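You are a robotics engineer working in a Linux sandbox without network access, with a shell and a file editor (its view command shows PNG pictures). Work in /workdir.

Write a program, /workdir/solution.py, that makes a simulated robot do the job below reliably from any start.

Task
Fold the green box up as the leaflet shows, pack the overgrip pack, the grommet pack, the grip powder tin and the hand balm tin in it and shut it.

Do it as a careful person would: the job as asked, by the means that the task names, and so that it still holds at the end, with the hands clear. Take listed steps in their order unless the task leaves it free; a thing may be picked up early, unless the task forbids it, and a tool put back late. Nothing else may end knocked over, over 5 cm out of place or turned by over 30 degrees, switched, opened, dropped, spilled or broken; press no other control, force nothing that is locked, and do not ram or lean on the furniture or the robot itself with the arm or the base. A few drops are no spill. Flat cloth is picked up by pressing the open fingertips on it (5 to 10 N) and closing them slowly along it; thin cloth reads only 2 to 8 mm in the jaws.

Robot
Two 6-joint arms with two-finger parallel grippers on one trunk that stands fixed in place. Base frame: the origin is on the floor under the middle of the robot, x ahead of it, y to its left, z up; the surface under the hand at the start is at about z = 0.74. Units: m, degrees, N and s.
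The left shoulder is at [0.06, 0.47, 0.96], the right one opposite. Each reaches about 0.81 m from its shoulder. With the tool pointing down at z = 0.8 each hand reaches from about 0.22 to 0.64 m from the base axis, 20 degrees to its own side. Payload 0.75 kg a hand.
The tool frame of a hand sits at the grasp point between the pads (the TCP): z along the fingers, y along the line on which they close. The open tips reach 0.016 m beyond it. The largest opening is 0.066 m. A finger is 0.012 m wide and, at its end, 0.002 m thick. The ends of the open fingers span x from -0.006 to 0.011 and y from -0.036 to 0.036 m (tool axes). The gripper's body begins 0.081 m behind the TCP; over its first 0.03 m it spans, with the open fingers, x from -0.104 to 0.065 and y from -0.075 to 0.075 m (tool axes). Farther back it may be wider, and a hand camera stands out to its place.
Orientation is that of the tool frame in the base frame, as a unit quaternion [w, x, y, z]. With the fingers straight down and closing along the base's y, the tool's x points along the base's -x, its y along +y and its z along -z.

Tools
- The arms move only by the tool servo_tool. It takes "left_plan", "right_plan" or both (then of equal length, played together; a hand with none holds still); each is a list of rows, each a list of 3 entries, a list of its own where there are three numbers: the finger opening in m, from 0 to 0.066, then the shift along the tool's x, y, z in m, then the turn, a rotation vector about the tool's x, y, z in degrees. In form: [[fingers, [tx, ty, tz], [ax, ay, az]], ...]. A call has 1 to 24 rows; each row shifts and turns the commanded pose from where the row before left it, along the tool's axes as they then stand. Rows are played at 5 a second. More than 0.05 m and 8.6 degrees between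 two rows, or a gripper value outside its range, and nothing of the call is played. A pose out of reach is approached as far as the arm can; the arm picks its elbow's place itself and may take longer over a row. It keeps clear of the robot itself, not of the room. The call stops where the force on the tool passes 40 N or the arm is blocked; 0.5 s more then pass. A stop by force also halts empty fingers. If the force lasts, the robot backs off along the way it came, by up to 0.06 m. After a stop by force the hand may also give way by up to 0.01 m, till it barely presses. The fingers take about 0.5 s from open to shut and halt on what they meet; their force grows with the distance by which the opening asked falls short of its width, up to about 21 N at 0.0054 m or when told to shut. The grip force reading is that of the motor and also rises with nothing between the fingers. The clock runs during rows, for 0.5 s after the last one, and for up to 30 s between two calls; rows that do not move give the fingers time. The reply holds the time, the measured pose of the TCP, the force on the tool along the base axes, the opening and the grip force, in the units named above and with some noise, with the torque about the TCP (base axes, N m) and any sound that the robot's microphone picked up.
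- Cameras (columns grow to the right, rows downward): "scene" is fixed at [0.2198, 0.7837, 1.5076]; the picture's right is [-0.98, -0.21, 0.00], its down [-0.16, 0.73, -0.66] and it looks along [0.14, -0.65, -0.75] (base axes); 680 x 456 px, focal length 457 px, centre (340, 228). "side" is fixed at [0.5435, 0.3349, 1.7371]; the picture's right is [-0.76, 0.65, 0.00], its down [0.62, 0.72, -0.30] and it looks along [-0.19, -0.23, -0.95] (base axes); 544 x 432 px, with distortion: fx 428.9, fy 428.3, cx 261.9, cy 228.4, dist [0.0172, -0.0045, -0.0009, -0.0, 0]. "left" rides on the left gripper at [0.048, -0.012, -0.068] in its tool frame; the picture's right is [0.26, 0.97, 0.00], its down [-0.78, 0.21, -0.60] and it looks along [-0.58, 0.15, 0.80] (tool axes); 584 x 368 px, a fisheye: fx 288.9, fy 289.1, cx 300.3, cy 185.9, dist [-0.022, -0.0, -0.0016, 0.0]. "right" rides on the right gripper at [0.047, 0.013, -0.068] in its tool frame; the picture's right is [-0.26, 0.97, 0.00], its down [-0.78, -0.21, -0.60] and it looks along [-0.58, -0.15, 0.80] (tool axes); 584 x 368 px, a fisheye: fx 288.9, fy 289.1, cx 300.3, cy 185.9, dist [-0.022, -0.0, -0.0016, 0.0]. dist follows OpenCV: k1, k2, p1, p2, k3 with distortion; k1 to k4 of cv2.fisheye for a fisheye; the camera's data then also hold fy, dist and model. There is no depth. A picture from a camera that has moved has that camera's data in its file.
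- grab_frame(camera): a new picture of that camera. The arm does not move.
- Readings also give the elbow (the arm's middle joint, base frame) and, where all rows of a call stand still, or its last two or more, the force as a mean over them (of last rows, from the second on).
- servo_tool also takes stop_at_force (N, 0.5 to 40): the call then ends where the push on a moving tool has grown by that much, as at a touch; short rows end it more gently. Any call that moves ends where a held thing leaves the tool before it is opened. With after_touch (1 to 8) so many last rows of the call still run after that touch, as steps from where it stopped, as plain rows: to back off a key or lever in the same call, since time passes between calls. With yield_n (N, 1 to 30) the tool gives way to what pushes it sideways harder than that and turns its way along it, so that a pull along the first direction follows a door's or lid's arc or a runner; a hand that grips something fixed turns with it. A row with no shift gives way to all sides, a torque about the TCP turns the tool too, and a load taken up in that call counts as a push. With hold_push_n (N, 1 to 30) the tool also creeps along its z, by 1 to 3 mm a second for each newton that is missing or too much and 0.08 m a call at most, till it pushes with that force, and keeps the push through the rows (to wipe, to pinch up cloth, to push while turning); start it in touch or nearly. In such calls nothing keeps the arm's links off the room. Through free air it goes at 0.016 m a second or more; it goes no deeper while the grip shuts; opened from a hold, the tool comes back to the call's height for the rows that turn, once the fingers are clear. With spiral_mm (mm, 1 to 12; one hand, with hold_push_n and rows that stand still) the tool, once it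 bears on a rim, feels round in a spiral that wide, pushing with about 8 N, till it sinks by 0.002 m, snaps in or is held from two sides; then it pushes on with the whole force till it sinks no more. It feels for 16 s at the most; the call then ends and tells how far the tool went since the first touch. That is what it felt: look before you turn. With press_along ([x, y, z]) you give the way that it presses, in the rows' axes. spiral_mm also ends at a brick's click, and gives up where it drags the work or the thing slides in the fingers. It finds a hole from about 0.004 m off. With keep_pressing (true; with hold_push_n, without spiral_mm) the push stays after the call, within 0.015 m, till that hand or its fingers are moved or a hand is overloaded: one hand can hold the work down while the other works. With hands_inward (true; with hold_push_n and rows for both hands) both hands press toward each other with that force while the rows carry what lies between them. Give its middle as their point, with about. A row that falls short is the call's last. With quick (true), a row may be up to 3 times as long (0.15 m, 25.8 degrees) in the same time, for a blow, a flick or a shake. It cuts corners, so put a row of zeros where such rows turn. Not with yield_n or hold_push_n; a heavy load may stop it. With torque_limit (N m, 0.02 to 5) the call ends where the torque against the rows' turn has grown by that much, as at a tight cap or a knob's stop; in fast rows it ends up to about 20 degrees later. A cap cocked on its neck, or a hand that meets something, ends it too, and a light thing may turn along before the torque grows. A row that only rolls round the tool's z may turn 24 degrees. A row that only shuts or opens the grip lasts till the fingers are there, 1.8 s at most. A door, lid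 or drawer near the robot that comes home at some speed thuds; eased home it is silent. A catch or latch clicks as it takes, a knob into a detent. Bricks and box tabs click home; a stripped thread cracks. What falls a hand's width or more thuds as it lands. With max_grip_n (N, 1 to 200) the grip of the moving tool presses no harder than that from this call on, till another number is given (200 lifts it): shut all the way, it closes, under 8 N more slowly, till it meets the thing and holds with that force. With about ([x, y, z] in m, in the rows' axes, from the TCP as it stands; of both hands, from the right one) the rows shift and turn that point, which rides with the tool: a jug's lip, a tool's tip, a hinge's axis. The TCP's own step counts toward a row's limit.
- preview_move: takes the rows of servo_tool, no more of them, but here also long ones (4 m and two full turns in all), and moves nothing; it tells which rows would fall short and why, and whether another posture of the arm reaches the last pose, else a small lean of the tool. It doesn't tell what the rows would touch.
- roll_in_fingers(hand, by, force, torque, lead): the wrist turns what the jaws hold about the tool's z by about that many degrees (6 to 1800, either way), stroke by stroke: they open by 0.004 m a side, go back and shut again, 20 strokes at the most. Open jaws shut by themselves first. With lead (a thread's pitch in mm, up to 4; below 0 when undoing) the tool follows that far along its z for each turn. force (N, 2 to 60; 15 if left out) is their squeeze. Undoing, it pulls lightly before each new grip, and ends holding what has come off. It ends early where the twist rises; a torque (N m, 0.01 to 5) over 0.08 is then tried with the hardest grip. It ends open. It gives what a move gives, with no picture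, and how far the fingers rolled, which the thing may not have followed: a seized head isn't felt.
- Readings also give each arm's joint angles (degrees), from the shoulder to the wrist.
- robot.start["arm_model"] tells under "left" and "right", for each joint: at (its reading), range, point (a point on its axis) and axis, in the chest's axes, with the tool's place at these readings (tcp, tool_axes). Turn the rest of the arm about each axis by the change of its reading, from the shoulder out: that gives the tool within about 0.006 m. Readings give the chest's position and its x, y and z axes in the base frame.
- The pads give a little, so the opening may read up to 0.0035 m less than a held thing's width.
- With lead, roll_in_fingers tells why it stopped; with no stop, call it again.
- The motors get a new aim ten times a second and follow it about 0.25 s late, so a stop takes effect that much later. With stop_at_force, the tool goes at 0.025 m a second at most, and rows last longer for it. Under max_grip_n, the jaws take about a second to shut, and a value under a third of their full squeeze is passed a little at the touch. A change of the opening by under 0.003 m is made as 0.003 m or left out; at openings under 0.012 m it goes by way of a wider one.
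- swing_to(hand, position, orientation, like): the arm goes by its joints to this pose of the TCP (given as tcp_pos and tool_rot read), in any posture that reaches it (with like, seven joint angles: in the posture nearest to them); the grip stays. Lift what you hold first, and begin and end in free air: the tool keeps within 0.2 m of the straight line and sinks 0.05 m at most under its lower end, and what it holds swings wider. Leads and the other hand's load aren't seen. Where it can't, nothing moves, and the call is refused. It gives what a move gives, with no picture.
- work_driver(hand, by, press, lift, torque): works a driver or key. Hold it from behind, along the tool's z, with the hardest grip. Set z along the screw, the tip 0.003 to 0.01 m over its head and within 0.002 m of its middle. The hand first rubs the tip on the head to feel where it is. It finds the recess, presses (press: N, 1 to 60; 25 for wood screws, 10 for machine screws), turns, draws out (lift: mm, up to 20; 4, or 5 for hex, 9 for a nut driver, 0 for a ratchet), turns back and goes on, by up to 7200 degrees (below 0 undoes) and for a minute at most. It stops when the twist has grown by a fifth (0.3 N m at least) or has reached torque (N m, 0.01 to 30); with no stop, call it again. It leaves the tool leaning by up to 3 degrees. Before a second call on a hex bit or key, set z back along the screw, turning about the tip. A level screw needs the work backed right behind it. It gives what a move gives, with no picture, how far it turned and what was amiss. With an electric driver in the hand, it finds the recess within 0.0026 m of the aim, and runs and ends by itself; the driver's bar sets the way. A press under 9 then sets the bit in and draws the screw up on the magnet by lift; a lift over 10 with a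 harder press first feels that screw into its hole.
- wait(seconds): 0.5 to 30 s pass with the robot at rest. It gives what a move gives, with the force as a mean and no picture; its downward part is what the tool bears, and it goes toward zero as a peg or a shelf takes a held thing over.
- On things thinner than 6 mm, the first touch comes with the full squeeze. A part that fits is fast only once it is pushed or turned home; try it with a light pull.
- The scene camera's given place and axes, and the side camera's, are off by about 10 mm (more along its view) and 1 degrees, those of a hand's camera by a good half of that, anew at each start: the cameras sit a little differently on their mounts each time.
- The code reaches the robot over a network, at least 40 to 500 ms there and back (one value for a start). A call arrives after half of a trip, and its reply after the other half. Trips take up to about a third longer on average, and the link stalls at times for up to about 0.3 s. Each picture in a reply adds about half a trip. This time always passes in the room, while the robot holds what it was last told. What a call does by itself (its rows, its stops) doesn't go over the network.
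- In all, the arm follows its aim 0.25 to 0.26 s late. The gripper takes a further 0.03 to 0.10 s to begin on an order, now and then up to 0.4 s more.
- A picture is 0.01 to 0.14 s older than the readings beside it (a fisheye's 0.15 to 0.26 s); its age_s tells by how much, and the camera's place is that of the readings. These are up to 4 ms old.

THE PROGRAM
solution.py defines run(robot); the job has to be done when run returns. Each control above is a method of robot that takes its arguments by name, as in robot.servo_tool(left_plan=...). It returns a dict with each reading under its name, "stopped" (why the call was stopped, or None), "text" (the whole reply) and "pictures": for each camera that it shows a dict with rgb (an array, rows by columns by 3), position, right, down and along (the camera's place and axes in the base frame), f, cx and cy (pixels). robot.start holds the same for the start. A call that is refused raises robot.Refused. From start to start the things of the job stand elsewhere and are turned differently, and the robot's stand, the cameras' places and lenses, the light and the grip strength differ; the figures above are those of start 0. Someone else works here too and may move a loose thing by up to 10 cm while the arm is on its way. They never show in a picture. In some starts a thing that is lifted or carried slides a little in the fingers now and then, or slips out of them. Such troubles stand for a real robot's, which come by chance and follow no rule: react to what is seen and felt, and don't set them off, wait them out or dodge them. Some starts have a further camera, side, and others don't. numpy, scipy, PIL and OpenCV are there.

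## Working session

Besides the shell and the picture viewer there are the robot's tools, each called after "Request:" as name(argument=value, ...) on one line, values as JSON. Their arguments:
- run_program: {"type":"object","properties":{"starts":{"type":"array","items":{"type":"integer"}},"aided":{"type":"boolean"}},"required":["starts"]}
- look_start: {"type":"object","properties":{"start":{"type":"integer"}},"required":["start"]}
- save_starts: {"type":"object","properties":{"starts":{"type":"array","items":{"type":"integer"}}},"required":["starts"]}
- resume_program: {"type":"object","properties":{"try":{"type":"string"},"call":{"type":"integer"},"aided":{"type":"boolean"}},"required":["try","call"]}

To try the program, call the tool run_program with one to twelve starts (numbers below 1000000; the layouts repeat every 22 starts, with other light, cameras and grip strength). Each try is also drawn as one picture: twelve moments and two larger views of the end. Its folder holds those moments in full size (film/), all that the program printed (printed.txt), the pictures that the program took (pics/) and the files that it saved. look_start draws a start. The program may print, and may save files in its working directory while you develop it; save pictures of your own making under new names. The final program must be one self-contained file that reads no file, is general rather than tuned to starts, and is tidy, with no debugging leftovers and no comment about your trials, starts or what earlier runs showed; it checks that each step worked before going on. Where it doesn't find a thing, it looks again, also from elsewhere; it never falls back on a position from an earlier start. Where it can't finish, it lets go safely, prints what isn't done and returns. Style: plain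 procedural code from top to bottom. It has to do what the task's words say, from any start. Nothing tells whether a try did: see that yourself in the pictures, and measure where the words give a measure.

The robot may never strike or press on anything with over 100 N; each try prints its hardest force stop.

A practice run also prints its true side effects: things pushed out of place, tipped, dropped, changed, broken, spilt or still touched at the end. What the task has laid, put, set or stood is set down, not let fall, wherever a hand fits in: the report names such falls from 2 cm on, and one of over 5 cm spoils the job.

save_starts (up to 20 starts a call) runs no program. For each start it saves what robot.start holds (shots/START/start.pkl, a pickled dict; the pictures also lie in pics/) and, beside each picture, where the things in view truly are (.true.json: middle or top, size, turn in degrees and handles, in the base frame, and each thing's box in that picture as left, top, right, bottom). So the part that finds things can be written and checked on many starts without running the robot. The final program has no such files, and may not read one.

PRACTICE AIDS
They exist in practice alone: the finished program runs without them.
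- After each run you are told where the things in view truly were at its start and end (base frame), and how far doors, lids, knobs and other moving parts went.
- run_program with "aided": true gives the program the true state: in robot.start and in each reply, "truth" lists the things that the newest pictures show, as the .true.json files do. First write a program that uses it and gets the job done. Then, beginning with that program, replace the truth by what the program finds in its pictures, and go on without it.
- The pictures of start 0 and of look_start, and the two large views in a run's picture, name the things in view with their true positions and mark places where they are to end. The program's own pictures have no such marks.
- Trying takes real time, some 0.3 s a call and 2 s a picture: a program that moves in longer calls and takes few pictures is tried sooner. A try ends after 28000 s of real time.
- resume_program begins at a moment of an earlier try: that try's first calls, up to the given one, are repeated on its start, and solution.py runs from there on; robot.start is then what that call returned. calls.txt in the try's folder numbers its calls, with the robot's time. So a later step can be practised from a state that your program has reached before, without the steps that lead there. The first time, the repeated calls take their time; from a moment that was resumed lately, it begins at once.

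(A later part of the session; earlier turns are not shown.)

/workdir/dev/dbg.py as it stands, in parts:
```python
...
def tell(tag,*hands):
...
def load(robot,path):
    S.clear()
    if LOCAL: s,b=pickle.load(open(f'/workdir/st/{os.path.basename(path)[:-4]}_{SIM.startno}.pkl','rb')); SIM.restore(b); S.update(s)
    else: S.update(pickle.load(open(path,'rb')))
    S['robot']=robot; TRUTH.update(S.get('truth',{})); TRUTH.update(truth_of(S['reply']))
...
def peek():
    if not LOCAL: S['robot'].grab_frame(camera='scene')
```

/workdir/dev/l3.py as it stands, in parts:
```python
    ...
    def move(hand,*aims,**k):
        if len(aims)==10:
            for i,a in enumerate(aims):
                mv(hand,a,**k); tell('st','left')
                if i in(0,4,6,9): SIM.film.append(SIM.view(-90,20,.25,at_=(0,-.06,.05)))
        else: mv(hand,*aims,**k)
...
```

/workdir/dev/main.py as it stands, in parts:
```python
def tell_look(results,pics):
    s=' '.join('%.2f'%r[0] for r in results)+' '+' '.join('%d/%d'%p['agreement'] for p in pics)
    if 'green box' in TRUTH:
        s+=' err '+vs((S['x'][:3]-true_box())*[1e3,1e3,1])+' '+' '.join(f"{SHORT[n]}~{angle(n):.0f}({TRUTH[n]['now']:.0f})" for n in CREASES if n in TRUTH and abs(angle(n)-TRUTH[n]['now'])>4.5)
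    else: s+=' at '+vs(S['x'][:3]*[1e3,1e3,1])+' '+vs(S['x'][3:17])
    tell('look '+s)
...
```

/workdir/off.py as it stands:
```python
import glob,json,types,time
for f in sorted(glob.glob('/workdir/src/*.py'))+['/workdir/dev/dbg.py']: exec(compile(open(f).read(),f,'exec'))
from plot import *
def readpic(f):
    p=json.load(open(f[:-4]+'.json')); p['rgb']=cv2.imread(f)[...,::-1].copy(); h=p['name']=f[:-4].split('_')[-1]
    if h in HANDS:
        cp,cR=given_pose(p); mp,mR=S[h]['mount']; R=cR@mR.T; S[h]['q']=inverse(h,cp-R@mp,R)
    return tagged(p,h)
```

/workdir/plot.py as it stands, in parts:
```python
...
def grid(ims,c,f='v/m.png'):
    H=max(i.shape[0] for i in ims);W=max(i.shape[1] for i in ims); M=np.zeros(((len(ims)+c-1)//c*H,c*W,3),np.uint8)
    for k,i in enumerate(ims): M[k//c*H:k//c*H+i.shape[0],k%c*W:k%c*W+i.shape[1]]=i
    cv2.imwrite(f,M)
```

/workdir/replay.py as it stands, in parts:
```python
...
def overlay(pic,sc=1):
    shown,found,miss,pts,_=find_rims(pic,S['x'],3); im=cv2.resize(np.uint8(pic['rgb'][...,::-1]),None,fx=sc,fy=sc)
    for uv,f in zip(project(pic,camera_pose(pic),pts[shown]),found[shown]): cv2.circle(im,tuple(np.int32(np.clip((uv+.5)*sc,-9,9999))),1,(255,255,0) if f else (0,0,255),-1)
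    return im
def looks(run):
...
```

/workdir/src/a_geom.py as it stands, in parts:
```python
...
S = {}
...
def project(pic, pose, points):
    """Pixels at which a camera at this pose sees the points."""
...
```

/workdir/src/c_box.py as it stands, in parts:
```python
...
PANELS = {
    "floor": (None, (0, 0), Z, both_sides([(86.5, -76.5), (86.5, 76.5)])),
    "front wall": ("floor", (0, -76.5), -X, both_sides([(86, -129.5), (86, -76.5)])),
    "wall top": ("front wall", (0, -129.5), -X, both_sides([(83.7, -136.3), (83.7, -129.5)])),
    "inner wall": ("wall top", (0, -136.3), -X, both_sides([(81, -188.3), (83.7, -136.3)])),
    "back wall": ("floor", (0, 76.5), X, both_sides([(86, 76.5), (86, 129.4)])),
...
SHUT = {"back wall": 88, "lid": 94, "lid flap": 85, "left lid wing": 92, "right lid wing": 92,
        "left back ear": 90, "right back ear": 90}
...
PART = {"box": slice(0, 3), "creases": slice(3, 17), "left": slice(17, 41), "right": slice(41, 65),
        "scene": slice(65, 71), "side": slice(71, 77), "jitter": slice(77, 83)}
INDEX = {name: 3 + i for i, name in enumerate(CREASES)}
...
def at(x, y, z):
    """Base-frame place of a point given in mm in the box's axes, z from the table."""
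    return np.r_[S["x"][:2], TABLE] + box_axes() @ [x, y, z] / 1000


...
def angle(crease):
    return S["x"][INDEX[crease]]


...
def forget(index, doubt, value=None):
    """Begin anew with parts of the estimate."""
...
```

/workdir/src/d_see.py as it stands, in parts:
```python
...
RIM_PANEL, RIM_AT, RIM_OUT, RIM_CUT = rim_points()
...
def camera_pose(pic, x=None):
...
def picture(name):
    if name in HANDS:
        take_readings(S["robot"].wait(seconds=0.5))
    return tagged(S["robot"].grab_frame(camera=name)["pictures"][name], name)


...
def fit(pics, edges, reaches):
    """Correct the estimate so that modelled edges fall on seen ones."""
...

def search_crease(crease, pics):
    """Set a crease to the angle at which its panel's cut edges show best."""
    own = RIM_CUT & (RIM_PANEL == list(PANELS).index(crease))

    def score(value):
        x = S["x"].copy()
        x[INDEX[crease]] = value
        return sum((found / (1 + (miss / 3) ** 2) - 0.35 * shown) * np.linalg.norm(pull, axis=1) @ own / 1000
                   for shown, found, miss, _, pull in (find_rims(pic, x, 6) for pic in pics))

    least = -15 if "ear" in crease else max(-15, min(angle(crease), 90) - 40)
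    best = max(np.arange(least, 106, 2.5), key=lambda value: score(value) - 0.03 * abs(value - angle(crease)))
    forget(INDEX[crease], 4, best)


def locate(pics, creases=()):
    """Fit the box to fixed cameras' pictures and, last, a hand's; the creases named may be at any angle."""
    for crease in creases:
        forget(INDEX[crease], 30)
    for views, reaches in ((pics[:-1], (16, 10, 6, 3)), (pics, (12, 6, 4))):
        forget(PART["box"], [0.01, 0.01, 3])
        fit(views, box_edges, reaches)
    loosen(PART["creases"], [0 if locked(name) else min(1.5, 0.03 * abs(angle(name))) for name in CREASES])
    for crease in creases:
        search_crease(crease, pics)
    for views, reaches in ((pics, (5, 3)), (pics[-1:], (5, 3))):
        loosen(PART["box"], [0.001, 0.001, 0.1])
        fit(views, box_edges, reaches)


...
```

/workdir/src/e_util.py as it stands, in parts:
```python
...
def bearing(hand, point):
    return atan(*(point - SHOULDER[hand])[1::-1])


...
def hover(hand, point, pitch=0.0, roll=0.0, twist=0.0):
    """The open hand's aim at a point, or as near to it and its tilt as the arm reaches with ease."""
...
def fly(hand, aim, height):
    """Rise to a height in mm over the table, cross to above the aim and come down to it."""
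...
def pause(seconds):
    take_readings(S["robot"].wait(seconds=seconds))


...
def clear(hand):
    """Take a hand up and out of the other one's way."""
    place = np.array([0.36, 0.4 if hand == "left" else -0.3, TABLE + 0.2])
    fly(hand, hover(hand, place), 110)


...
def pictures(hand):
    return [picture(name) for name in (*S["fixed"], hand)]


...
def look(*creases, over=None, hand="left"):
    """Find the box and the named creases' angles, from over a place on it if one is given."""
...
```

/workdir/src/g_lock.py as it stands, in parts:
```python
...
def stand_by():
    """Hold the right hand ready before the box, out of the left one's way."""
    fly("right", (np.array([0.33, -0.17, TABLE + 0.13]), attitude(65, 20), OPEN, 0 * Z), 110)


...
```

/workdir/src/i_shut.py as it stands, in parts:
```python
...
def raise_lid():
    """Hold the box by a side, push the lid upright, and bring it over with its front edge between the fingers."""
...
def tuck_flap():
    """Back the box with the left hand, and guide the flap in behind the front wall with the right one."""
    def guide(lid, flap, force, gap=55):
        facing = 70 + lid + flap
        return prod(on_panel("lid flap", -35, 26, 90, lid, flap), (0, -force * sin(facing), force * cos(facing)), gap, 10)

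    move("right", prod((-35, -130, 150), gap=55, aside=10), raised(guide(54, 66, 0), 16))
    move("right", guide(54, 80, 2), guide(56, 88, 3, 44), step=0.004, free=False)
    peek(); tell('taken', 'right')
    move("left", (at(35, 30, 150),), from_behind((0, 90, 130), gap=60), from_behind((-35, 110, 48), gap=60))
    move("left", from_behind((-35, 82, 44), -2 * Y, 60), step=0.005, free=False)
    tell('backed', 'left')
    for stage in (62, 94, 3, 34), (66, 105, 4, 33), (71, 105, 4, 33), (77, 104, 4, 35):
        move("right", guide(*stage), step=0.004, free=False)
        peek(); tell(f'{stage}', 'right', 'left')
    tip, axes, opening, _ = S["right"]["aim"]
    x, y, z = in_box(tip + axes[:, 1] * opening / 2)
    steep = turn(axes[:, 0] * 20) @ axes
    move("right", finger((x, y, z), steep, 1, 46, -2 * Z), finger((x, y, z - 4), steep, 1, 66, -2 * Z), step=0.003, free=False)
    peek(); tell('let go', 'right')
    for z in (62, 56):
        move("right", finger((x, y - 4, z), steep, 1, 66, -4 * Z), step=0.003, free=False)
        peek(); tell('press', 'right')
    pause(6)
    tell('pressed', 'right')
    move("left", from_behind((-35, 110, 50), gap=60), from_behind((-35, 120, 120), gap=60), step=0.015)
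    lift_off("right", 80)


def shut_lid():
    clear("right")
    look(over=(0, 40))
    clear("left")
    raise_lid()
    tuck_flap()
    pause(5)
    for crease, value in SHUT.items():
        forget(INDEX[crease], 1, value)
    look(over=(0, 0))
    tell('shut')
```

```bash
cd /workdir; cut -c1-200 runs/054_start23/out.txt
```

```text
[742] look 0.92 325/328 185/206 133/152 err 3,-1,-0 : F=90 T=80 I=100 Fl=61 LS=89 RS=89 LFE=90 LBE=83 RFE=90 RBE=85 LW=95 RW=84 x=361 y=103 yaw=-7  
[746] hold:  |r miss -0,-0,-0 g2/32 F -1,-3,10  
[752] lifted: Lid=8 Fl=36 LBE=89 x=363 y=101 |l miss 0,-2,-0 g2/32 F -17,16,-5  
[754] set: B=33 Lid=-0 Fl=59 LBE=87  
[756] up:  |l miss 1,-1,-1 g0/26 F 12,4,-10  
[757] up: Lid=2 |l miss -0,-0,-1 g0/26 F 13,4,-7  
[758] up: Lid=4 LBE=88 |l miss -1,1,-0 g0/26 F 15,3,-8  
[759] up: Lid=7 |l miss 0,1,-1 g0/26 F -12,2,5  
[760] up:  |l miss 1,-0,0 g46/0 F -3,1,-9  
[761] up: Fl=61 LBE=90 |l miss 1,-0,0 g46/0 F -1,1,-7  
[764] up: Lid=16 Fl=67 RBE=90 yaw=-9 |l miss 1,-0,1 g43/1 F -13,8,2  
[766] up: Lid=27 Fl=70 |l miss 2,1,2 g43/1 F -15,10,-1  
[768] up: Lid=40 |l miss 2,1,2 g43/0 F -14,12,-0  
[770] up: Lid=54 Fl=67 RW=87 |l miss 1,0,1 g43/1 F -16,16,0  
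[772] up: Fl=62 y=98 |l miss 1,1,1 g43/0 F 15,-9,-4  
[775] taken: Lid=61 Fl=74 x=366 y=103 yaw=-11 |r miss -1,1,-1 g44/0 F 1,4,6  
[777] backed: B=90 Lid=59 Fl=87 x=364 yaw=-9 |l miss -0,1,-1 g59/0 F -10,7,5  
[779] (62, 94, 3, 34): Lid=62 Fl=95 y=101 |r miss -0,-1,-1 g33/1 F 2,2,6 |l miss 0,1,-1 g59/0 F -8,6,5  
[781] (66, 105, 4, 33): Lid=66 Fl=105 |r miss 1,-0,0 g33/0 F 0,-1,5 |l miss 1,0,-0 g59/0 F -6,6,4  
[783] (71, 105, 4, 33): Lid=72 Fl=107 |r miss 1,0,0 g33/1 F 1,1,6 |l miss 1,0,-0 g59/0 F -5,5,5  
[785] (77, 104, 4, 35): Lid=77 Fl=109 |r miss 1,1,3 g34/2 F 1,1,8 |l miss 1,0,-1 g59/0 F -5,5,4  
[787] let go: B=87 Lid=83 Fl=93 x=361 y=97 yaw=-7 |r miss -1,1,0 g66/0 F 8,21,-2  
[789] press: B=89 Lid=90 Fl=89 |r miss -1,-1,-3 g66/0 F 0,5,7  
[791] press: Lid=93 Fl=87 |r miss -1,-1,-2 g66/0 F 2,4,6  
[792] pressed:  |r miss -1,-2,-4 g66/0 F 1,1,6  
[796] STOP: Lid=94 Fl=86 RW=88  
Traceback (most recent call last):
  File "solution.py", line 1506, in g
    try: f(Counting(robot))
         ~^^^^^^^^^^^^^^^^^
  File "solution.py", line 1547, in run
    f(); save(f.__name__)
    ~^^
  File "solution.py", line 1434, in shut_lid
    look(over=(0, 0))
    ~~~~^^^^^^^^^^^^^
  File "solution.py", line 837, in look
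    fly(hand, hover(hand, at(*point), 0, 0, twist) if hand == "left" else hover(hand, at(*point), 20), 100)
    ~~~^^^^^^^^^^^^^^^^^^^^^^^^^^^^^^^^^^^^^^^^^^^^^^^^^^^^^^^^^^^^^^^^^^^^^^^^^^^^^^^^^^^^^^^^^^^^^^^^^^^^
  File "solution.py", line 766, in fly
    move(hand, up, ((up[0] + over[0]) / 2, true_pose(hand, midway)[1]), over, step=0.035)
    ~~~~^^^^^^^^^^^^^^^^^^^^^^^^^^^^^^^^^^^^^^^^^^^^^^^^^^^^^^^^^^^^^^^^^^^^^^^^^^^^^^^^^
  File "solution.py", line 295, in move
    play({hand: track + track[-1:]}, free, **options)
    ~~~~^^^^^^^^^^^^^^^^^^^^^^^^^^^^^^^^^^^^^^^^^^^^^
  File "solution.py", line 270, in play
    raise Setback(stopped)
<run_path>.Setback: out of reach
```

```bash
cd /workdir; python - <<'E'
s=open('src/d_see.py').read()
a=s.index('def search_crease'); b=s.index('def locate')
s=s[:a]+'''def support(pics, angles, rims=True):
    """How well the pictures bear out the chosen edges when some creases stand at other angles."""
    x = S["x"].copy()
    x[[INDEX[crease] for crease in angles]] = list(angles.values())
    return sum(((found / (1 + (miss / 3) ** 2) - 0.35 * shown) * rims) @ np.linalg.norm(pull, axis=1) / 1000
               for shown, found, miss, _, pull in (find_rims(pic, x, 6) for pic in pics))


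def search_crease(crease, pics):
    """Set a crease to the angle at which its panel's cut edges show best."""
    own = RIM_CUT & (RIM_PANEL == list(PANELS).index(crease))
    least = -15 if "ear" in crease else max(-15, min(angle(crease), 90) - 40)
    best = max(np.arange(least, 106, 2.5), key=lambda a: support(pics, {crease: a}, own) - 0.03 * abs(a - angle(crease)))
    forget(INDEX[crease], 4, best)


'''+s[b:]
open('src/d_see.py','w').write(s)
s=open('src/i_shut.py').read()
a=s.index('    for stage in (62, 94, 3, 34)'); b=s.index('    tip, axes, opening, _ = S["right"]["aim"]')
s=s[:a]+'''    stages = (62, 94, 3, 34), (66, 105, 4, 33), (71, 105, 4, 33), (77, 102, 4, 36)
    move("right", *[guide(*stage) for stage in stages], step=0.004, free=False)
    tell('guided', 'right', 'left')
'''+s[b:]
s=s.replace('pause(6)','pause(12)').replace('peek(); ','')
a=s.index('def shut_lid')
s=s[:a]+'''def see_lid():
    """Find how far the lid is down, from the front and from above."""
    def posture(wall, lid):
        return {**SHUT, "back wall": wall, "lid": lid, "lid flap": 179 - lid if lid > 72 else 66}

    stand_by()
    fly("left", hover("left", at(-60, 0, 250), -10, 0, S["x"][2] - bearing("left", at(-60, 0, 0))), 250)
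    pause(5)
    pics = pictures("left") + [picture("right")]
    postures = [posture(88, lid) for lid in (94, 88, 82, 76, 68, 58, 50)] + [posture(70, 55), posture(52, 46)]
    before, results = (S["x"], S["P"]), []
    for angles in postures:
        S["x"], S["P"] = map(np.copy, before)
        for crease, value in angles.items():
            forget(INDEX[crease], 1.5, value)
        forget(PART["box"], [0.01, 0.01, 3])
        fit(pics, box_edges, (20, 12, 6, 3))
        results.append((support(pics, angles), S["x"], S["P"]))
    _, S["x"], S["P"] = max(results, key=lambda result: result[0])
    tell_look(results, pics)


def shut_lid():
    clear("right")
    look(over=(0, 40))
    clear("left")
    raise_lid()
    tuck_flap()
    see_lid()
    if angle("lid") < 86:
        raise RuntimeError("the lid does not stay shut")


'''
open('src/i_shut.py','w').write(s)
E
./mk 053_start23 pack shut_lid
```

```text
(no output)
```

Request:
resume_program(try="053_start23", call=736, aided=true)

```text
start 23: the program ran to its end; ended at 1518 s after 51 calls; force stops 0; side effects: none; picture: runs/055_start23/film.png
truly, at the start (base frame, m): green box middle [0.375, 0.03, 0.741], turned 4.0 degrees; overgrip pack middle [0.418, -0.375, 0.758], turned 148.0 degrees; green box inside top [0.374, 0.032, 0.743], turned 4.0 degrees; grommet pack middle [0.35, -0.332, 0.758], turned 148.0 degrees; grip powder tin middle [0.475, -0.287, 0.758], turned 148.0 degrees; hand balm tin middle [0.408, -0.244, 0.758], turned 148.0 degrees; green box left side middle [0.262, 0.022, 0.741], turned to -0.0 degrees (shut 90.0, open 0.0); green box left front ear middle [0.269, -0.08, 0.741], turned to -0.0 degrees (shut 90.0, open 0.0); green box front wall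 middle [0.382, -0.073, 0.741], turned to -0.0 degrees (shut 90.0, open 0.0); green box left back ear middle [0.255, 0.125, 0.741], turned to 0.0 degrees (shut 90.0, open 0.0); green box wall top middle [0.384, -0.103, 0.741], turned to -0.0 degrees (shut 90.0, open 0.0); green box back wall middle [0.367, 0.133, 0.741], turned to -0.0 degrees (shut 90.0, open 0.0); green box inner wall middle [0.386, -0.132, 0.741], turned to -0.0 degrees (shut 90.0, open 0.0); goods board middle [0.415, -0.308, 0.746], turned 148.0 degrees; green box right side middle [0.487, 0.038, 0.741], turned to -0.0 degrees (shut 90.0, open 0.0); green box right front ear middle [0.494, -0.064, 0.741], turned to -0.0 degrees (shut 90.0, open 0.0)
truly, at the end (base frame, m): green box middle [0.361, 0.097, 0.741], turned -7.0 degrees; green box inside top [0.362, 0.098, 0.743], turned -7.0 degrees; goods board middle [0.415, -0.308, 0.746], turned 148.0 degrees; green box wall top middle [0.353, 0.024, 0.795], turned to 79.5 degrees (shut 90.0, open 0.0); green box lid middle [0.362, 0.103, 0.791], turned to 94.1 degrees (shut 90.0, open 0.0); green box front wall middle [0.352, 0.02, 0.768], turned to 89.6 degrees (shut 90.0, open 0.0); green box inner wall middle [0.353, 0.027, 0.77], turned to 99.6 degrees (shut 90.0, open 0.0); green box left lid wing middle [0.282, 0.11, 0.771], turned to 94.7 degrees (shut 90.0, open 0.0); green box lid flap middle [0.354, 0.032, 0.766], turned to 85.8 degrees (shut 90.0, open 0.0); green box left side middle [0.275, 0.107, 0.768], turned to 89.6 degrees (shut 90.0, open 0.0); green box back wall middle [0.371, 0.173, 0.768], turned to 88.6 degrees (shut 90.0, open 0.0); green box right lid wing middle [0.444, 0.091, 0.771], turned to 88.1 degrees (shut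 90.0, open 0.0); green box right side middle [0.448, 0.086, 0.768], turned to 89.7 degrees (shut 90.0, open 0.0); box leaflet middle [0.674, 0.179, 0.873], turned -93.0 degrees
truly, parts that move: green box left side turns from 90 (shut) to 0 (open) degrees: -0 at the start, -0 to 89.6 on the way, 89.6 at the end; green box left front ear turns from 90 (shut) to 0 (open) degrees: -0 at the start, -0 to 89.6 on the way, 89.6 at the end; green box front wall turns from 90 (shut) to 0 (open) degrees: -0 at the start, -0 to 89.6 on the way, 89.6 at the end; green box left back ear turns from 90 (shut) to 0 (open) degrees: 0 at the start, 0 to 89.6 on the way, 89.5 at the end; green box wall top turns from 90 (shut) to 0 (open) degrees: -0 at the start, -0 to 79.5 on the way, 79.5 at the end; green box back wall turns from 90 (shut) to 0 (open) degrees: -0 at the start, -0 to 90 on the way, 88.6 at the end; green box inner wall turns from 90 (shut) to 0 (open) degrees: -0 at the start, -0 to 99.6 on the way, 99.6 at the end; green box right side turns from 90 (shut) to 0 (open) degrees: -0 at the start, -0 to 89.7 on the way, 89.7 at the end
shut_lid 787; DONE
```

```bash
cd /workdir; tail -n 10 runs/055_start23/out.txt | cut -c1-220
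```

```text
[767] up: Fl=62 y=98 yaw=-9 |l miss 0,0,1 g43/0 F 16,-9,-2  
[769] taken: Lid=62 Fl=74 x=365 y=102 |r miss -2,0,-1 g44/0 F 1,4,6  
[771] backed: B=89 Lid=60 Fl=86 |l miss 0,1,-0 g60/0 F -9,8,5  
[772] guided: Lid=78 Fl=106 |r miss 1,1,1 g36/1 F 1,1,7 |l miss 1,1,0 g60/0 F -7,5,5  
[773] let go: B=87 Lid=83 Fl=93 x=362 y=97 yaw=-7 |r miss -1,1,-1 g66/0 F 7,22,-3  
[774] press: B=88 Lid=90 Fl=90 |r miss -1,-1,-2 g66/0 F 1,6,6  
[775] press: Lid=93 Fl=87 |r miss -1,-1,-2 g66/0 F 1,4,7  
[776] pressed:  |r miss -1,-2,-4 g66/0 F 0,-0,6  
[787] look 397.38 347.81 234.34 177.74 117.56 147.52 148.25 41.46 48.21 163/315 104/167 55/282 121/214 err 3,-2,0 : Fl=86 RW=88  
saved shut_lid call 787
```

```bash
cd /workdir && cat > t28.py <<'E'
exec(open('replay.py').read().split("if __name")[0])
run=sys.argv[1]; S.update(pickle.load(open(f'runs/{run}/shut_lid.pkl','rb')))
pics=list(looks(run))[-1][1]; ims=[]
for p in pics:
    u,v=np.int32(project(p,camera_pose(p),at(0,0,30))); im=cv2.copyMakeBorder(overlay(p,2),400,400,400,400,0); ims.append(im[2*v+220:2*v+580,2*u+220:2*u+580])
grid(ims,4)
E
python t28.py 055_start23
```

```text
(no output)
```

View /workdir/v/m.png

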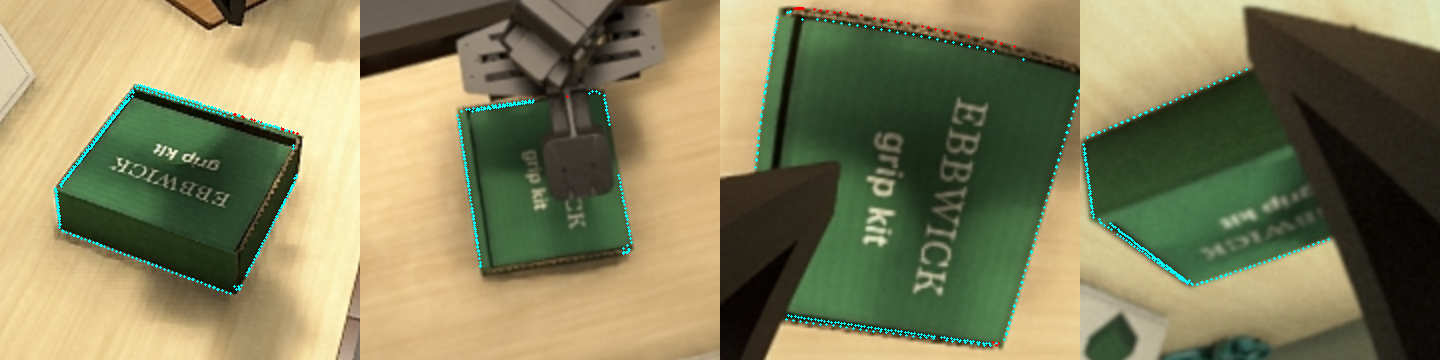

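```bash
cd /workdir; cp -r src bak/src_0725; cat > summ <<'E'
#!/bin/bash
# summ runno : setbacks, stops and the end of each start's log
for d in runs/$1_*; do echo "== ${d#runs/}"; grep -E "SETBACK|REACH|Error|Setback:" $d/out.txt | sed -E 's/\(the readings.*//; s/the force on the tool passed its limit at//; s/stopped in //' | cut -c1-90; grep -E "press [0-9]+" $d/out.txt | tail -n1 | sed -E 's/miss [-0-9,]+//g; s/ +/ /g'; grep -E "guided" $d/out.txt | cut -d'|' -f1; grep '^\[' $d/out.txt | tail -n1 | sed -E 's/ [0-9]+\/[0-9]+//g; s/\.[0-9]{2}//g' | cut -c1-130; done
E
chmod +x summ; ./mk
```

```text
(no output)
```

Request:
run_program(starts=[24,3,26,6,8,10,11,13,14,15,16,17], aided=true)

```text
start 24: the program ran to its end; ended at 1772 s after 808 calls; force stops 1, the hardest at 45 N; side effects: kit goods was pushed out of place; kit box lid is still touched; kit box flap is still touched; picture: runs/056_start24/film.png
truly, at the start (base frame, m): green box middle [0.409, 0.314, 0.741], turned 8.0 degrees; overgrip pack middle [0.39, -0.138, 0.758], turned 153.0 degrees; green box inside top [0.409, 0.316, 0.743], turned 8.0 degrees; grommet pack middle [0.318, -0.102, 0.758], turned 153.0 degrees; grip powder tin middle [0.439, -0.045, 0.758], turned 153.0 degrees; hand balm tin middle [0.367, -0.009, 0.758], turned 153.0 degrees; green box front wall middle [0.424, 0.212, 0.741], turned to -0.0 degrees (shut 90.0, open 0.0); green box left side middle [0.297, 0.298, 0.741], turned to -0.0 degrees (shut 90.0, open 0.0); green box back wall middle [0.394, 0.416, 0.741], turned to -0.0 degrees (shut 90.0, open 0.0); green box wall top middle [0.429, 0.183, 0.741], turned to -0.0 degrees (shut 90.0, open 0.0); goods board middle [0.38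, -0.072, 0.746], turned 153.0 degrees; green box left front ear middle [0.312, 0.196, 0.741], turned to -0.0 degrees (shut 90.0, open 0.0); green box right side middle [0.521, 0.331, 0.741], turned to -0.0 degrees (shut 90.0, open 0.0); green box left back ear middle [0.282, 0.399, 0.741], turned to 0.0 degrees (shut 90.0, open 0.0); green box inner wall middle [0.433, 0.153, 0.741], turned to -0.0 degrees (shut 90.0, open 0.0); green box right front ear middle [0.536, 0.229, 0.741], turned to -0.0 degrees (shut 90.0, open 0.0)
truly, at the end (base frame, m): green box middle [0.33, -0.125, 0.741], turned 66.0 degrees; grip powder tin middle [0.343, -0.164, 0.753], turned -67.0 degrees; hand balm tin middle [0.369, -0.109, 0.753], turned -96.0 degrees; green box lid flap middle [0.361, -0.139, 0.91], turned to 43.2 degrees (shut 90.0, open 0.0); green box lid middle [0.301, -0.112, 0.851], turned to 37.9 degrees (shut 90.0, open 0.0); green box left lid wing middle [0.285, -0.192, 0.841], turned to 98.1 degrees (shut 90.0, open 0.0); green box wall top middle [0.397, -0.155, 0.795], turned to 87.7 degrees (shut 90.0, open 0.0); green box right lid wing middle [0.352, -0.041, 0.841], turned to 77.0 degrees (shut 90.0, open 0.0); green box left side middle [0.294, -0.204, 0.768], turned to 89.4 degrees (shut 90.0, open 0.0); green box left front ear middle [0.373, -0.208, 0.768], turned to 89.6 degrees (shut 90.0, open 0.0); green box inner wall middle [0.393, -0.154, 0.769], turned to 91.5 degrees (shut 90.0, open 0.0); green box front wall middle [0.4, -0.157, 0.768], turned to 89.5 degrees (shut 90.0, open 0.0); green box left back ear middle [0.24, -0.148, 0.768], turned to 90.0 degrees (shut 90.0, open 0.0); green box back wall middle [0.26, -0.094, 0.768], turned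 to 90.5 degrees (shut 90.0, open 0.0); green box right side middle [0.365, -0.046, 0.768], turned to 89.0 degrees (shut 90.0, open 0.0); goods board middle [0.473, -0.259, 0.746], turned 173.0 degrees
truly, parts that move: green box front wall turns from 90 (shut) to 0 (open) degrees: -0 at the start, -0.1 to 91.5 on the way, 89.5 at the end; green box left side turns from 90 (shut) to 0 (open) degrees: -0 at the start, -0 to 145.4 on the way, 89.4 at the end; green box back wall turns from 90 (shut) to 0 (open) degrees: -0 at the start, -0.2 to 90.6 on the way, 90.5 at the end; green box wall top turns from 90 (shut) to 0 (open) degrees: -0 at the start, -0 to 96.6 on the way, 87.7 at the end; green box left front ear turns from 90 (shut) to 0 (open) degrees: -0 at the start, -20.3 to 145.8 on the way, 89.6 at the end; green box right side turns from 90 (shut) to 0 (open) degrees: -0 at the start, -0 to 146.7 on the way, 89 at the end; green box left back ear turns from 90 (shut) to 0 (open) degrees: 0 at the start, -20.5 to 149.8 on the way, 90 at the end; green box inner wall turns from 90 (shut) to 0 (open) degrees: -0 at the start, -1.3 to 103.1 on the way, 91.5 at the end
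survey 50; fold_sides 202; fold_ears 316; inner 360; inner 444; lock_front 479; fold_lid_flaps 639; pack 757; ion.py", line 1568, in run
    f(); save(f.__name__)
    ~^^
  File "solution.py", line 1456, in shut_lid
    raise RuntimeError("the lid does not stay shut")
RuntimeError: the lid does not stay shut

start 3: the program ran to its end; ended at 1582 s after 741 calls; force stops 0; side effects: none; picture: runs/056_start3/film.png
truly, at the start (base frame, m): green box middle [0.34, 0.171, 0.741], turned -3.0 degrees; overgrip pack middle [0.483, -0.219, 0.758], turned -129.0 degrees; green box inside top [0.34, 0.172, 0.743], turned -3.0 degrees; grommet pack middle [0.432, -0.281, 0.758], turned -129.0 degrees; grip powder tin middle [0.404, -0.151, 0.758], turned -129.0 degrees; hand balm tin middle [0.353, -0.213, 0.758], turned -129.0 degrees; green box wall top middle [0.333, 0.038, 0.741], turned to -0.0 degrees (shut 90.0, open 0.0); green box front wall middle [0.334, 0.068, 0.741], turned to -0.0 degrees (shut 90.0, open 0.0); green box inner wall middle [0.331, 0.008, 0.741], turned to -0.0 degrees (shut 90.0, open 0.0); green box right front ear middle [0.447, 0.062, 0.741], turned to -0.0 degrees (shut 90.0, open 0.0); green box left front ear middle [0.221, 0.075, 0.741], turned to -0.0 degrees (shut 90.0, open 0.0); green box right side middle [0.453, 0.164, 0.741], turned to -0.0 degrees (shut 90.0, open 0.0); green box left side middle [0.227, 0.177, 0.741], turned to -0.0 degrees (shut 90.0, open 0.0); goods board middle [0.417, -0.214, 0.746], turned -129.0 degrees; green box back wall middle [0.346, 0.274, 0.741], turned to -0.0 degrees (shut 90.0, open 0.0); green box right back ear middle [0.458, 0.267, 0.741], turned to 0.0 degrees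 (shut 90.0, open 0.0)
truly, at the end (base frame, m): green box middle [0.353, 0.102, 0.741], turned -8.0 degrees; green box inside top [0.353, 0.103, 0.743], turned -8.0 degrees; goods board middle [0.417, -0.214, 0.746], turned -129.0 degrees; green box lid middle [0.353, 0.108, 0.791], turned to 94.5 degrees (shut 90.0, open 0.0); green box wall top middle [0.343, 0.029, 0.795], turned to 82.6 degrees (shut 90.0, open 0.0); green box front wall middle [0.342, 0.026, 0.768], turned to 89.5 degrees (shut 90.0, open 0.0); green box left lid wing middle [0.274, 0.117, 0.771], turned to 95.5 degrees (shut 90.0, open 0.0); green box inner wall middle [0.343, 0.033, 0.769], turned to 96.5 degrees (shut 90.0, open 0.0); green box left side middle [0.267, 0.113, 0.768], turned to 89.9 degrees (shut 90.0, open 0.0); green box lid flap middle [0.344, 0.037, 0.766], turned to 85.4 degrees (shut 90.0, open 0.0); green box back wall middle [0.363, 0.178, 0.768], turned to 88.1 degrees (shut 90.0, open 0.0); green box right lid wing middle [0.435, 0.095, 0.771], turned to 88.1 degrees (shut 90.0, open 0.0); green box right side middle [0.438, 0.09, 0.768], turned to 89.7 degrees (shut 90.0, open 0.0); box leaflet middle [0.661, 0.228, 0.873], turned -88.0 degrees; red t-shirt middle [0.667, -0.394, 0.772], its own corners (two of the hem, then the upper outer ends) [[0.746, -0.39, 0.741], [0.674, -0.398, 0.741], [0.618, -0.296, 0.741], [0.722, -0.471, 0.741]], the middle of its top edge [0.583, -0.372, 0.745], 21% lying open
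truly, parts that move: green box wall top turns from 90 (shut) to 0 (open) degrees: -0 at the start, -0 to 96.9 on the way, 82.6 at the end; green box front wall turns from 90 (shut) to 0 (open) degrees: -0 at the start, -2.7 to 91.1 on the way, 89.5 at the end; green box inner wall turns from 90 (shut) to 0 (open) degrees: -0 at the start, -0 to 105.4 on the way, 96.5 at the end; green box right front ear turns from 90 (shut) to 0 (open) degrees: -0 at the start, -21.5 to 144.9 on the way, 89.6 at the end; green box left front ear turns from 90 (shut) to 0 (open) degrees: -0 at the start, -21.5 to 145.6 on the way, 89.6 at the end; green box right side turns from 90 (shut) to 0 (open) degrees: -0 at the start, -0 to 145.8 on the way, 89.7 at the end; green box left side turns from 90 (shut) to 0 (open) degrees: -0 at the start, -0 to 145.8 on the way, 89.9 at the end; green box back wall turns from 90 (shut) to 0 (open) degrees: -0 at the start, -1 to 90 on the way, 88.1 at the end
survey 50; fold_sides 157; fold_ears 291; inner 357; lock_front 391; fold_lid_flaps 572; pack 690; shut_lid 741; DONE

start 26: the program ran to its end; ended at 1910 s after 900 calls; force stops 1, the hardest at 40 N; side effects: none; picture: runs/056_start26/film.png
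truly, at the start (base frame, m): green box middle [0.35, 0.266, 0.741], turned 9.0 degrees; overgrip pack middle [0.391, -0.137, 0.758], turned -170.0 degrees; green box inside top [0.35, 0.268, 0.743], turned 9.0 degrees; grommet pack middle [0.312, -0.151, 0.758], turned -170.0 degrees; grip powder tin middle [0.375, -0.033, 0.758], turned -170.0 degrees; hand balm tin middle [0.297, -0.047, 0.758], turned -170.0 degrees; green box right side middle [0.462, 0.284, 0.741], turned to -0.0 degrees (shut 90.0, open 0.0); green box right back ear middle [0.445, 0.385, 0.741], turned to 0.0 degrees (shut 90.0, open 0.0); green box back wall middle [0.334, 0.368, 0.741], turned to -0.0 degrees (shut 90.0, open 0.0); green box right front ear middle [0.478, 0.183, 0.741], turned to -0.0 degrees (shut 90.0, open 0.0); green box front wall middle [0.366, 0.164, 0.741], turned to -0.0 degrees (shut 90.0, open 0.0); green box right lid wing middle [0.419, 0.484, 0.741], turned to 0.0 degrees (shut 90.0, open 0.0); green box wall top middle [0.371, 0.135, 0.741], turned to -0.0 degrees (shut 90.0, open 0.0); green box lid middle [0.318, 0.465, 0.741], turned to 0.0 degrees (shut 90.0, open 0.0); goods board middle [0.344, -0.089, 0.746], turned -170.0 degrees; green box left side middle [0.238, 0.248, 0.741], turned to -0.0 degrees (shut 90.0, open 0.0)
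truly, at the end (base frame, m): green box middle [0.359, 0.126, 0.741], turned -8.0 degrees; green box inside top [0.359, 0.128, 0.743], turned -8.0 degrees; goods board middle [0.344, -0.089, 0.746], turned -170.0 degrees; green box lid middle [0.36, 0.132, 0.791], turned to 93.7 degrees (shut 90.0, open 0.0); green box wall top middle [0.349, 0.053, 0.795], turned to 78.0 degrees (shut 90.0, open 0.0); green box left lid wing middle [0.28, 0.141, 0.771], turned to 95.0 degrees (shut 90.0, open 0.0); green box left side middle [0.273, 0.138, 0.768], turned to 89.6 degrees (shut 90.0, open 0.0); green box front wall middle [0.348, 0.05, 0.768], turned to 89.6 degrees (shut 90.0, open 0.0); green box inner wall middle [0.349, 0.057, 0.77], turned to 101.1 degrees (shut 90.0, open 0.0); green box back wall middle [0.37, 0.203, 0.768], turned to 88.9 degrees (shut 90.0, open 0.0); green box right side middle [0.445, 0.114, 0.768], turned to 89.7 degrees (shut 90.0, open 0.0); red t-shirt middle [0.667, -0.294, 0.772], its own corners (two of the hem, then the upper outer ends) [[0.746, -0.289, 0.741], [0.674, -0.298, 0.741], [0.618, -0.196, 0.741], [0.722, -0.371, 0.741]], the middle of its top edge [0.583, -0.272, 0.745], 21% lying open
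truly, parts that move: green box right side turns from 90 (shut) to 0 (open) degrees: -0 at the start, -0 to 147.2 on the way, 89.7 at the end; green box right back ear turns from 90 (shut) to 0 (open) degrees: 0 at the start, -25.5 to 148.5 on the way, 90.6 at the end; green box back wall turns from 90 (shut) to 0 (open) degrees: -0 at the start, -2.9 to 89 on the way, 88.9 at the end; green box right front ear turns from 90 (shut) to 0 (open) degrees: -0 at the start, -25.2 to 146.8 on the way, 89.6 at the end; green box front wall turns from 90 (shut) to 0 (open) degrees: -0 at the start, -0.2 to 90.6 on the way, 89.6 at the end; green box right lid wing turns from 90 (shut) to 0 (open) degrees: 0 at the start, 0 to 157.6 on the way, 88.1 at the end; green box wall top turns from 90 (shut) to 0 (open) degrees: -0 at the start, -0.4 to 80.3 on the way, 78 at the end; green box lid turns from 90 (shut) to 0 (open) degrees: 0 at the start, -0.6 to 93.7 on the way, 93.7 at the end
survey 50; fold_sides 203; fold_ears 337; inner 438; inner 466; inner 518; lock_front 556; fold_lid_flaps 727; pack 849; shut_lid 900; DONE

start 6: the program ran to its end; ended at 1577 s after 849 calls; force stops 0; side effects: none; picture: runs/056_start6/film.png
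truly, at the start (base frame, m): green box middle [0.374, 0.199, 0.741], turned 10.0 degrees; overgrip pack middle [0.413, -0.219, 0.758], turned 180.0 degrees; green box inside top [0.374, 0.201, 0.743], turned 10.0 degrees; grommet pack middle [0.333, -0.219, 0.758], turned 180.0 degrees; grip powder tin middle [0.415, -0.114, 0.758], turned 180.0 degrees; hand balm tin middle [0.335, -0.114, 0.758], turned 180.0 degrees; goods board middle [0.375, -0.164, 0.746], turned 180.0 degrees; green box left side middle [0.263, 0.181, 0.741], turned to -0.0 degrees (shut 90.0, open 0.0); green box left front ear middle [0.28, 0.079, 0.741], turned to -0.0 degrees (shut 90.0, open 0.0); green box front wall middle [0.391, 0.098, 0.741], turned to -0.0 degrees (shut 90.0, open 0.0); green box wall top middle [0.396, 0.068, 0.741], turned to -0.0 degrees (shut 90.0, open 0.0); green box left back ear middle [0.246, 0.282, 0.741], turned to 0.0 degrees (shut 90.0, open 0.0); green box inner wall middle [0.401, 0.039, 0.741], turned to -0.0 degrees (shut 90.0, open 0.0); green box back wall middle [0.357, 0.301, 0.741], turned to -0.0 degrees (shut 90.0, open 0.0); green box right side middle [0.486, 0.218, 0.741], turned to -0.0 degrees (shut 90.0, open 0.0); green box right front ear middle [0.503, 0.117, 0.741], turned to -0.0 degrees (shut 90.0, open 0.0)
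truly, at the end (base frame, m): green box middle [0.361, 0.092, 0.741], turned -8.0 degrees; goods board middle [0.375, -0.164, 0.746], turned 180.0 degrees; green box wall top middle [0.35, 0.019, 0.795], turned to 78.4 degrees (shut 90.0, open 0.0); green box lid middle [0.362, 0.099, 0.793], turned to 93.6 degrees (shut 90.0, open 0.0); green box front wall middle [0.35, 0.016, 0.768], turned to 89.6 degrees (shut 90.0, open 0.0); green box inner wall middle [0.351, 0.023, 0.77], turned to 100.6 degrees (shut 90.0, open 0.0); green box left lid wing middle [0.282, 0.107, 0.773], turned to 95.9 degrees (shut 90.0, open 0.0); green box lid flap middle [0.352, 0.027, 0.769], turned to 86.2 degrees (shut 90.0, open 0.0); green box left side middle [0.275, 0.104, 0.768], turned to 90.0 degrees (shut 90.0, open 0.0); green box back wall middle [0.372, 0.168, 0.768], turned to 87.7 degrees (shut 90.0, open 0.0); green box right side middle [0.447, 0.079, 0.768], turned to 89.6 degrees (shut 90.0, open 0.0); red t-shirt middle [0.717, -0.344, 0.772], its own corners (two of the hem, then the upper outer ends) [[0.796, -0.339, 0.741], [0.724, -0.348, 0.741], [0.668, -0.246, 0.741], [0.772, -0.421, 0.741]], the middle of its top edge [0.633, -0.322, 0.745], 21% lying open
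truly, parts that move: green box left side turns from 90 (shut) to 0 (open) degrees: -0 at the start, -0 to 144.4 on the way, 90 at the end; green box left front ear turns from 90 (shut) to 0 (open) degrees: -0 at the start, -17.7 to 147.4 on the way, 89.6 at the end; green box front wall turns from 90 (shut) to 0 (open) degrees: -0 at the start, -2.3 to 91 on the way, 89.6 at the end; green box wall top turns from 90 (shut) to 0 (open) degrees: -0 at the start, -0.1 to 80.8 on the way, 78.4 at the end; green box left back ear turns from 90 (shut) to 0 (open) degrees: 0 at the start, -18 to 147.1 on the way, 89.5 at the end; green box inner wall turns from 90 (shut) to 0 (open) degrees: -0 at the start, -0.1 to 121.1 on the way, 100.6 at the end; green box back wall turns from 90 (shut) to 0 (open) degrees: -0 at the start, -1.9 to 90.4 on the way, 87.7 at the end; green box right side turns from 90 (shut) to 0 (open) degrees: -0 at the start, -0 to 145 on the way, 89.6 at the end
survey 50; fold_sides 227; fold_ears 361; inner 471; lock_front 510; fold_lid_flaps 670; pack 798; shut_lid 849; DONE

start 8: the program ran to its end; ended at 1760 s after 877 calls; force stops 0; side effects: none; picture: runs/056_start8/film.png
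truly, at the start (base frame, m): green box middle [0.438, 0.248, 0.741], turned -18.0 degrees; overgrip pack middle [0.357, -0.071, 0.758], turned -25.0 degrees; green box inside top [0.439, 0.249, 0.743], turned -18.0 degrees; grommet pack middle [0.43, -0.104, 0.758], turned -25.0 degrees; grip powder tin middle [0.311, -0.165, 0.758], turned -25.0 degrees; hand balm tin middle [0.384, -0.199, 0.758], turned -25.0 degrees; green box front wall middle [0.407, 0.149, 0.741], turned to -0.0 degrees (shut 90.0, open 0.0); green box left front ear middle [0.299, 0.184, 0.741], turned to -0.0 degrees (shut 90.0, open 0.0); green box wall top middle [0.398, 0.121, 0.741], turned to -0.0 degrees (shut 90.0, open 0.0); green box left side middle [0.33, 0.282, 0.741], turned to -0.0 degrees (shut 90.0, open 0.0); green box inner wall middle [0.389, 0.093, 0.741], turned to 0.0 degrees (shut 90.0, open 0.0); green box right front ear middle [0.515, 0.116, 0.741], turned to -0.0 degrees (shut 90.0, open 0.0); green box right side middle [0.546, 0.213, 0.741], turned to -0.0 degrees (shut 90.0, open 0.0); green box back wall middle [0.469, 0.346, 0.741], turned to -0.0 degrees (shut 90.0, open 0.0); green box left back ear middle [0.361, 0.38, 0.741], turned to 0.0 degrees (shut 90.0, open 0.0); goods board middle [0.369, -0.137, 0.746], turned -25.0 degrees
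truly, at the end (base frame, m): green box middle [0.349, 0.108, 0.741], turned -8.0 degrees; overgrip pack middle [0.325, 0.143, 0.753], turned 82.0 degrees; green box inside top [0.35, 0.109, 0.743], turned -8.0 degrees; grommet pack middle [0.384, 0.134, 0.753], turned 82.0 degrees; grip powder tin middle [0.314, 0.086, 0.753], turned -2.0 degrees; hand balm tin middle [0.373, 0.08, 0.753], turned 27.0 degrees; green box left front ear middle [0.282, 0.043, 0.769], turned to 89.6 degrees (shut 90.0, open 0.0); green box left side middle [0.263, 0.12, 0.768], turned to 88.8 degrees (shut 90.0, open 0.0); green box wall top middle [0.339, 0.035, 0.795], turned to 79.6 degrees (shut 90.0, open 0.0); green box inner wall middle [0.34, 0.039, 0.77], turned to 99.5 degrees (shut 90.0, open 0.0); green box front wall middle [0.339, 0.032, 0.768], turned to 89.6 degrees (shut 90.0, open 0.0); green box left back ear middle [0.303, 0.191, 0.769], turned to 85.0 degrees (shut 90.0, open 0.0); green box back wall middle [0.364, 0.21, 0.742], turned to 0.0 degrees (shut 90.0, open 0.0); green box right side middle [0.436, 0.096, 0.768], turned to 88.7 degrees (shut 90.0, open 0.0); green box right back ear middle [0.417, 0.175, 0.769], turned to 85.0 degrees (shut 90.0, open 0.0); green box lid flap middle [0.389, 0.389, 0.76], turned to 59.0 degrees (shut 90.0, open 0.0)
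truly, parts that move: green box front wall turns from 90 (shut) to 0 (open) degrees: -0 at the start, -1.9 to 91.1 on the way, 89.6 at the end; green box left front ear turns from 90 (shut) to 0 (open) degrees: -0 at the start, -24.2 to 146.1 on the way, 89.6 at the end; green box wall top turns from 90 (shut) to 0 (open) degrees: -0 at the start, -0 to 92.7 on the way, 79.6 at the end; green box left side turns from 90 (shut) to 0 (open) degrees: -0 at the start, -0 to 146.8 on the way, 88.8 at the end; green box inner wall turns from 90 (shut) to 0 (open) degrees: 0 at the start, -1.3 to 110.9 on the way, 99.5 at the end; green box right front ear turns from 90 (shut) to 0 (open) degrees: -0 at the start, -15.4 to 145 on the way, 89.6 at the end; green box right side turns from 90 (shut) to 0 (open) degrees: -0 at the start, -0 to 143.6 on the way, 88.7 at the end; green box back wall turns from 90 (shut) to 0 (open) degrees: -0 at the start, -0.2 to 0.2 on the way, 0 at the end
survey 50; fold_sides 217; fold_ears 338; inner 459; lock_front 525; fold_lid_flaps 750; pack 868; ({hand: track + track[-1:]}, free, **options)
    ~~~~^^^^^^^^^^^^^^^^^^^^^^^^^^^^^^^^^^^^^^^^^^^^^
  File "solution.py", line 270, in play
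    raise Setback(stopped)
<run_path>.Setback: out of reach

start 10: the program ran to its end; ended at 1067 s after 538 calls; force stops 0; side effects: none; picture: runs/056_start10/film.png
truly, at the start (base frame, m): green box middle [0.402, 0.231, 0.741], turned 23.0 degrees; overgrip pack middle [0.436, -0.191, 0.758], turned 94.0 degrees; green box inside top [0.402, 0.233, 0.743], turned 23.0 degrees; grommet pack middle [0.43, -0.111, 0.758], turned 94.0 degrees; grip powder tin middle [0.541, -0.185, 0.758], turned 94.0 degrees; hand balm tin middle [0.535, -0.105, 0.758], turned 94.0 degrees; green box right side middle [0.506, 0.276, 0.741], turned to -0.0 degrees (shut 90.0, open 0.0); green box front wall middle [0.443, 0.136, 0.741], turned to -0.0 degrees (shut 90.0, open 0.0); goods board middle [0.488, -0.149, 0.746], turned 94.0 degrees; green box wall top middle [0.455, 0.109, 0.741], turned to -0.0 degrees (shut 90.0, open 0.0); green box right front ear middle [0.546, 0.181, 0.741], turned to -0.0 degrees (shut 90.0, open 0.0); green box back wall middle [0.362, 0.326, 0.741], turned to -0.0 degrees (shut 90.0, open 0.0); green box inner wall middle [0.466, 0.082, 0.741], turned to -0.0 degrees (shut 90.0, open 0.0); green box left side middle [0.298, 0.187, 0.741], turned to -0.0 degrees (shut 90.0, open 0.0); green box right back ear middle [0.466, 0.37, 0.741], turned to 0.0 degrees (shut 90.0, open 0.0); green box left front ear middle [0.339, 0.092, 0.741], turned to -0.0 degrees (shut 90.0, open 0.0)
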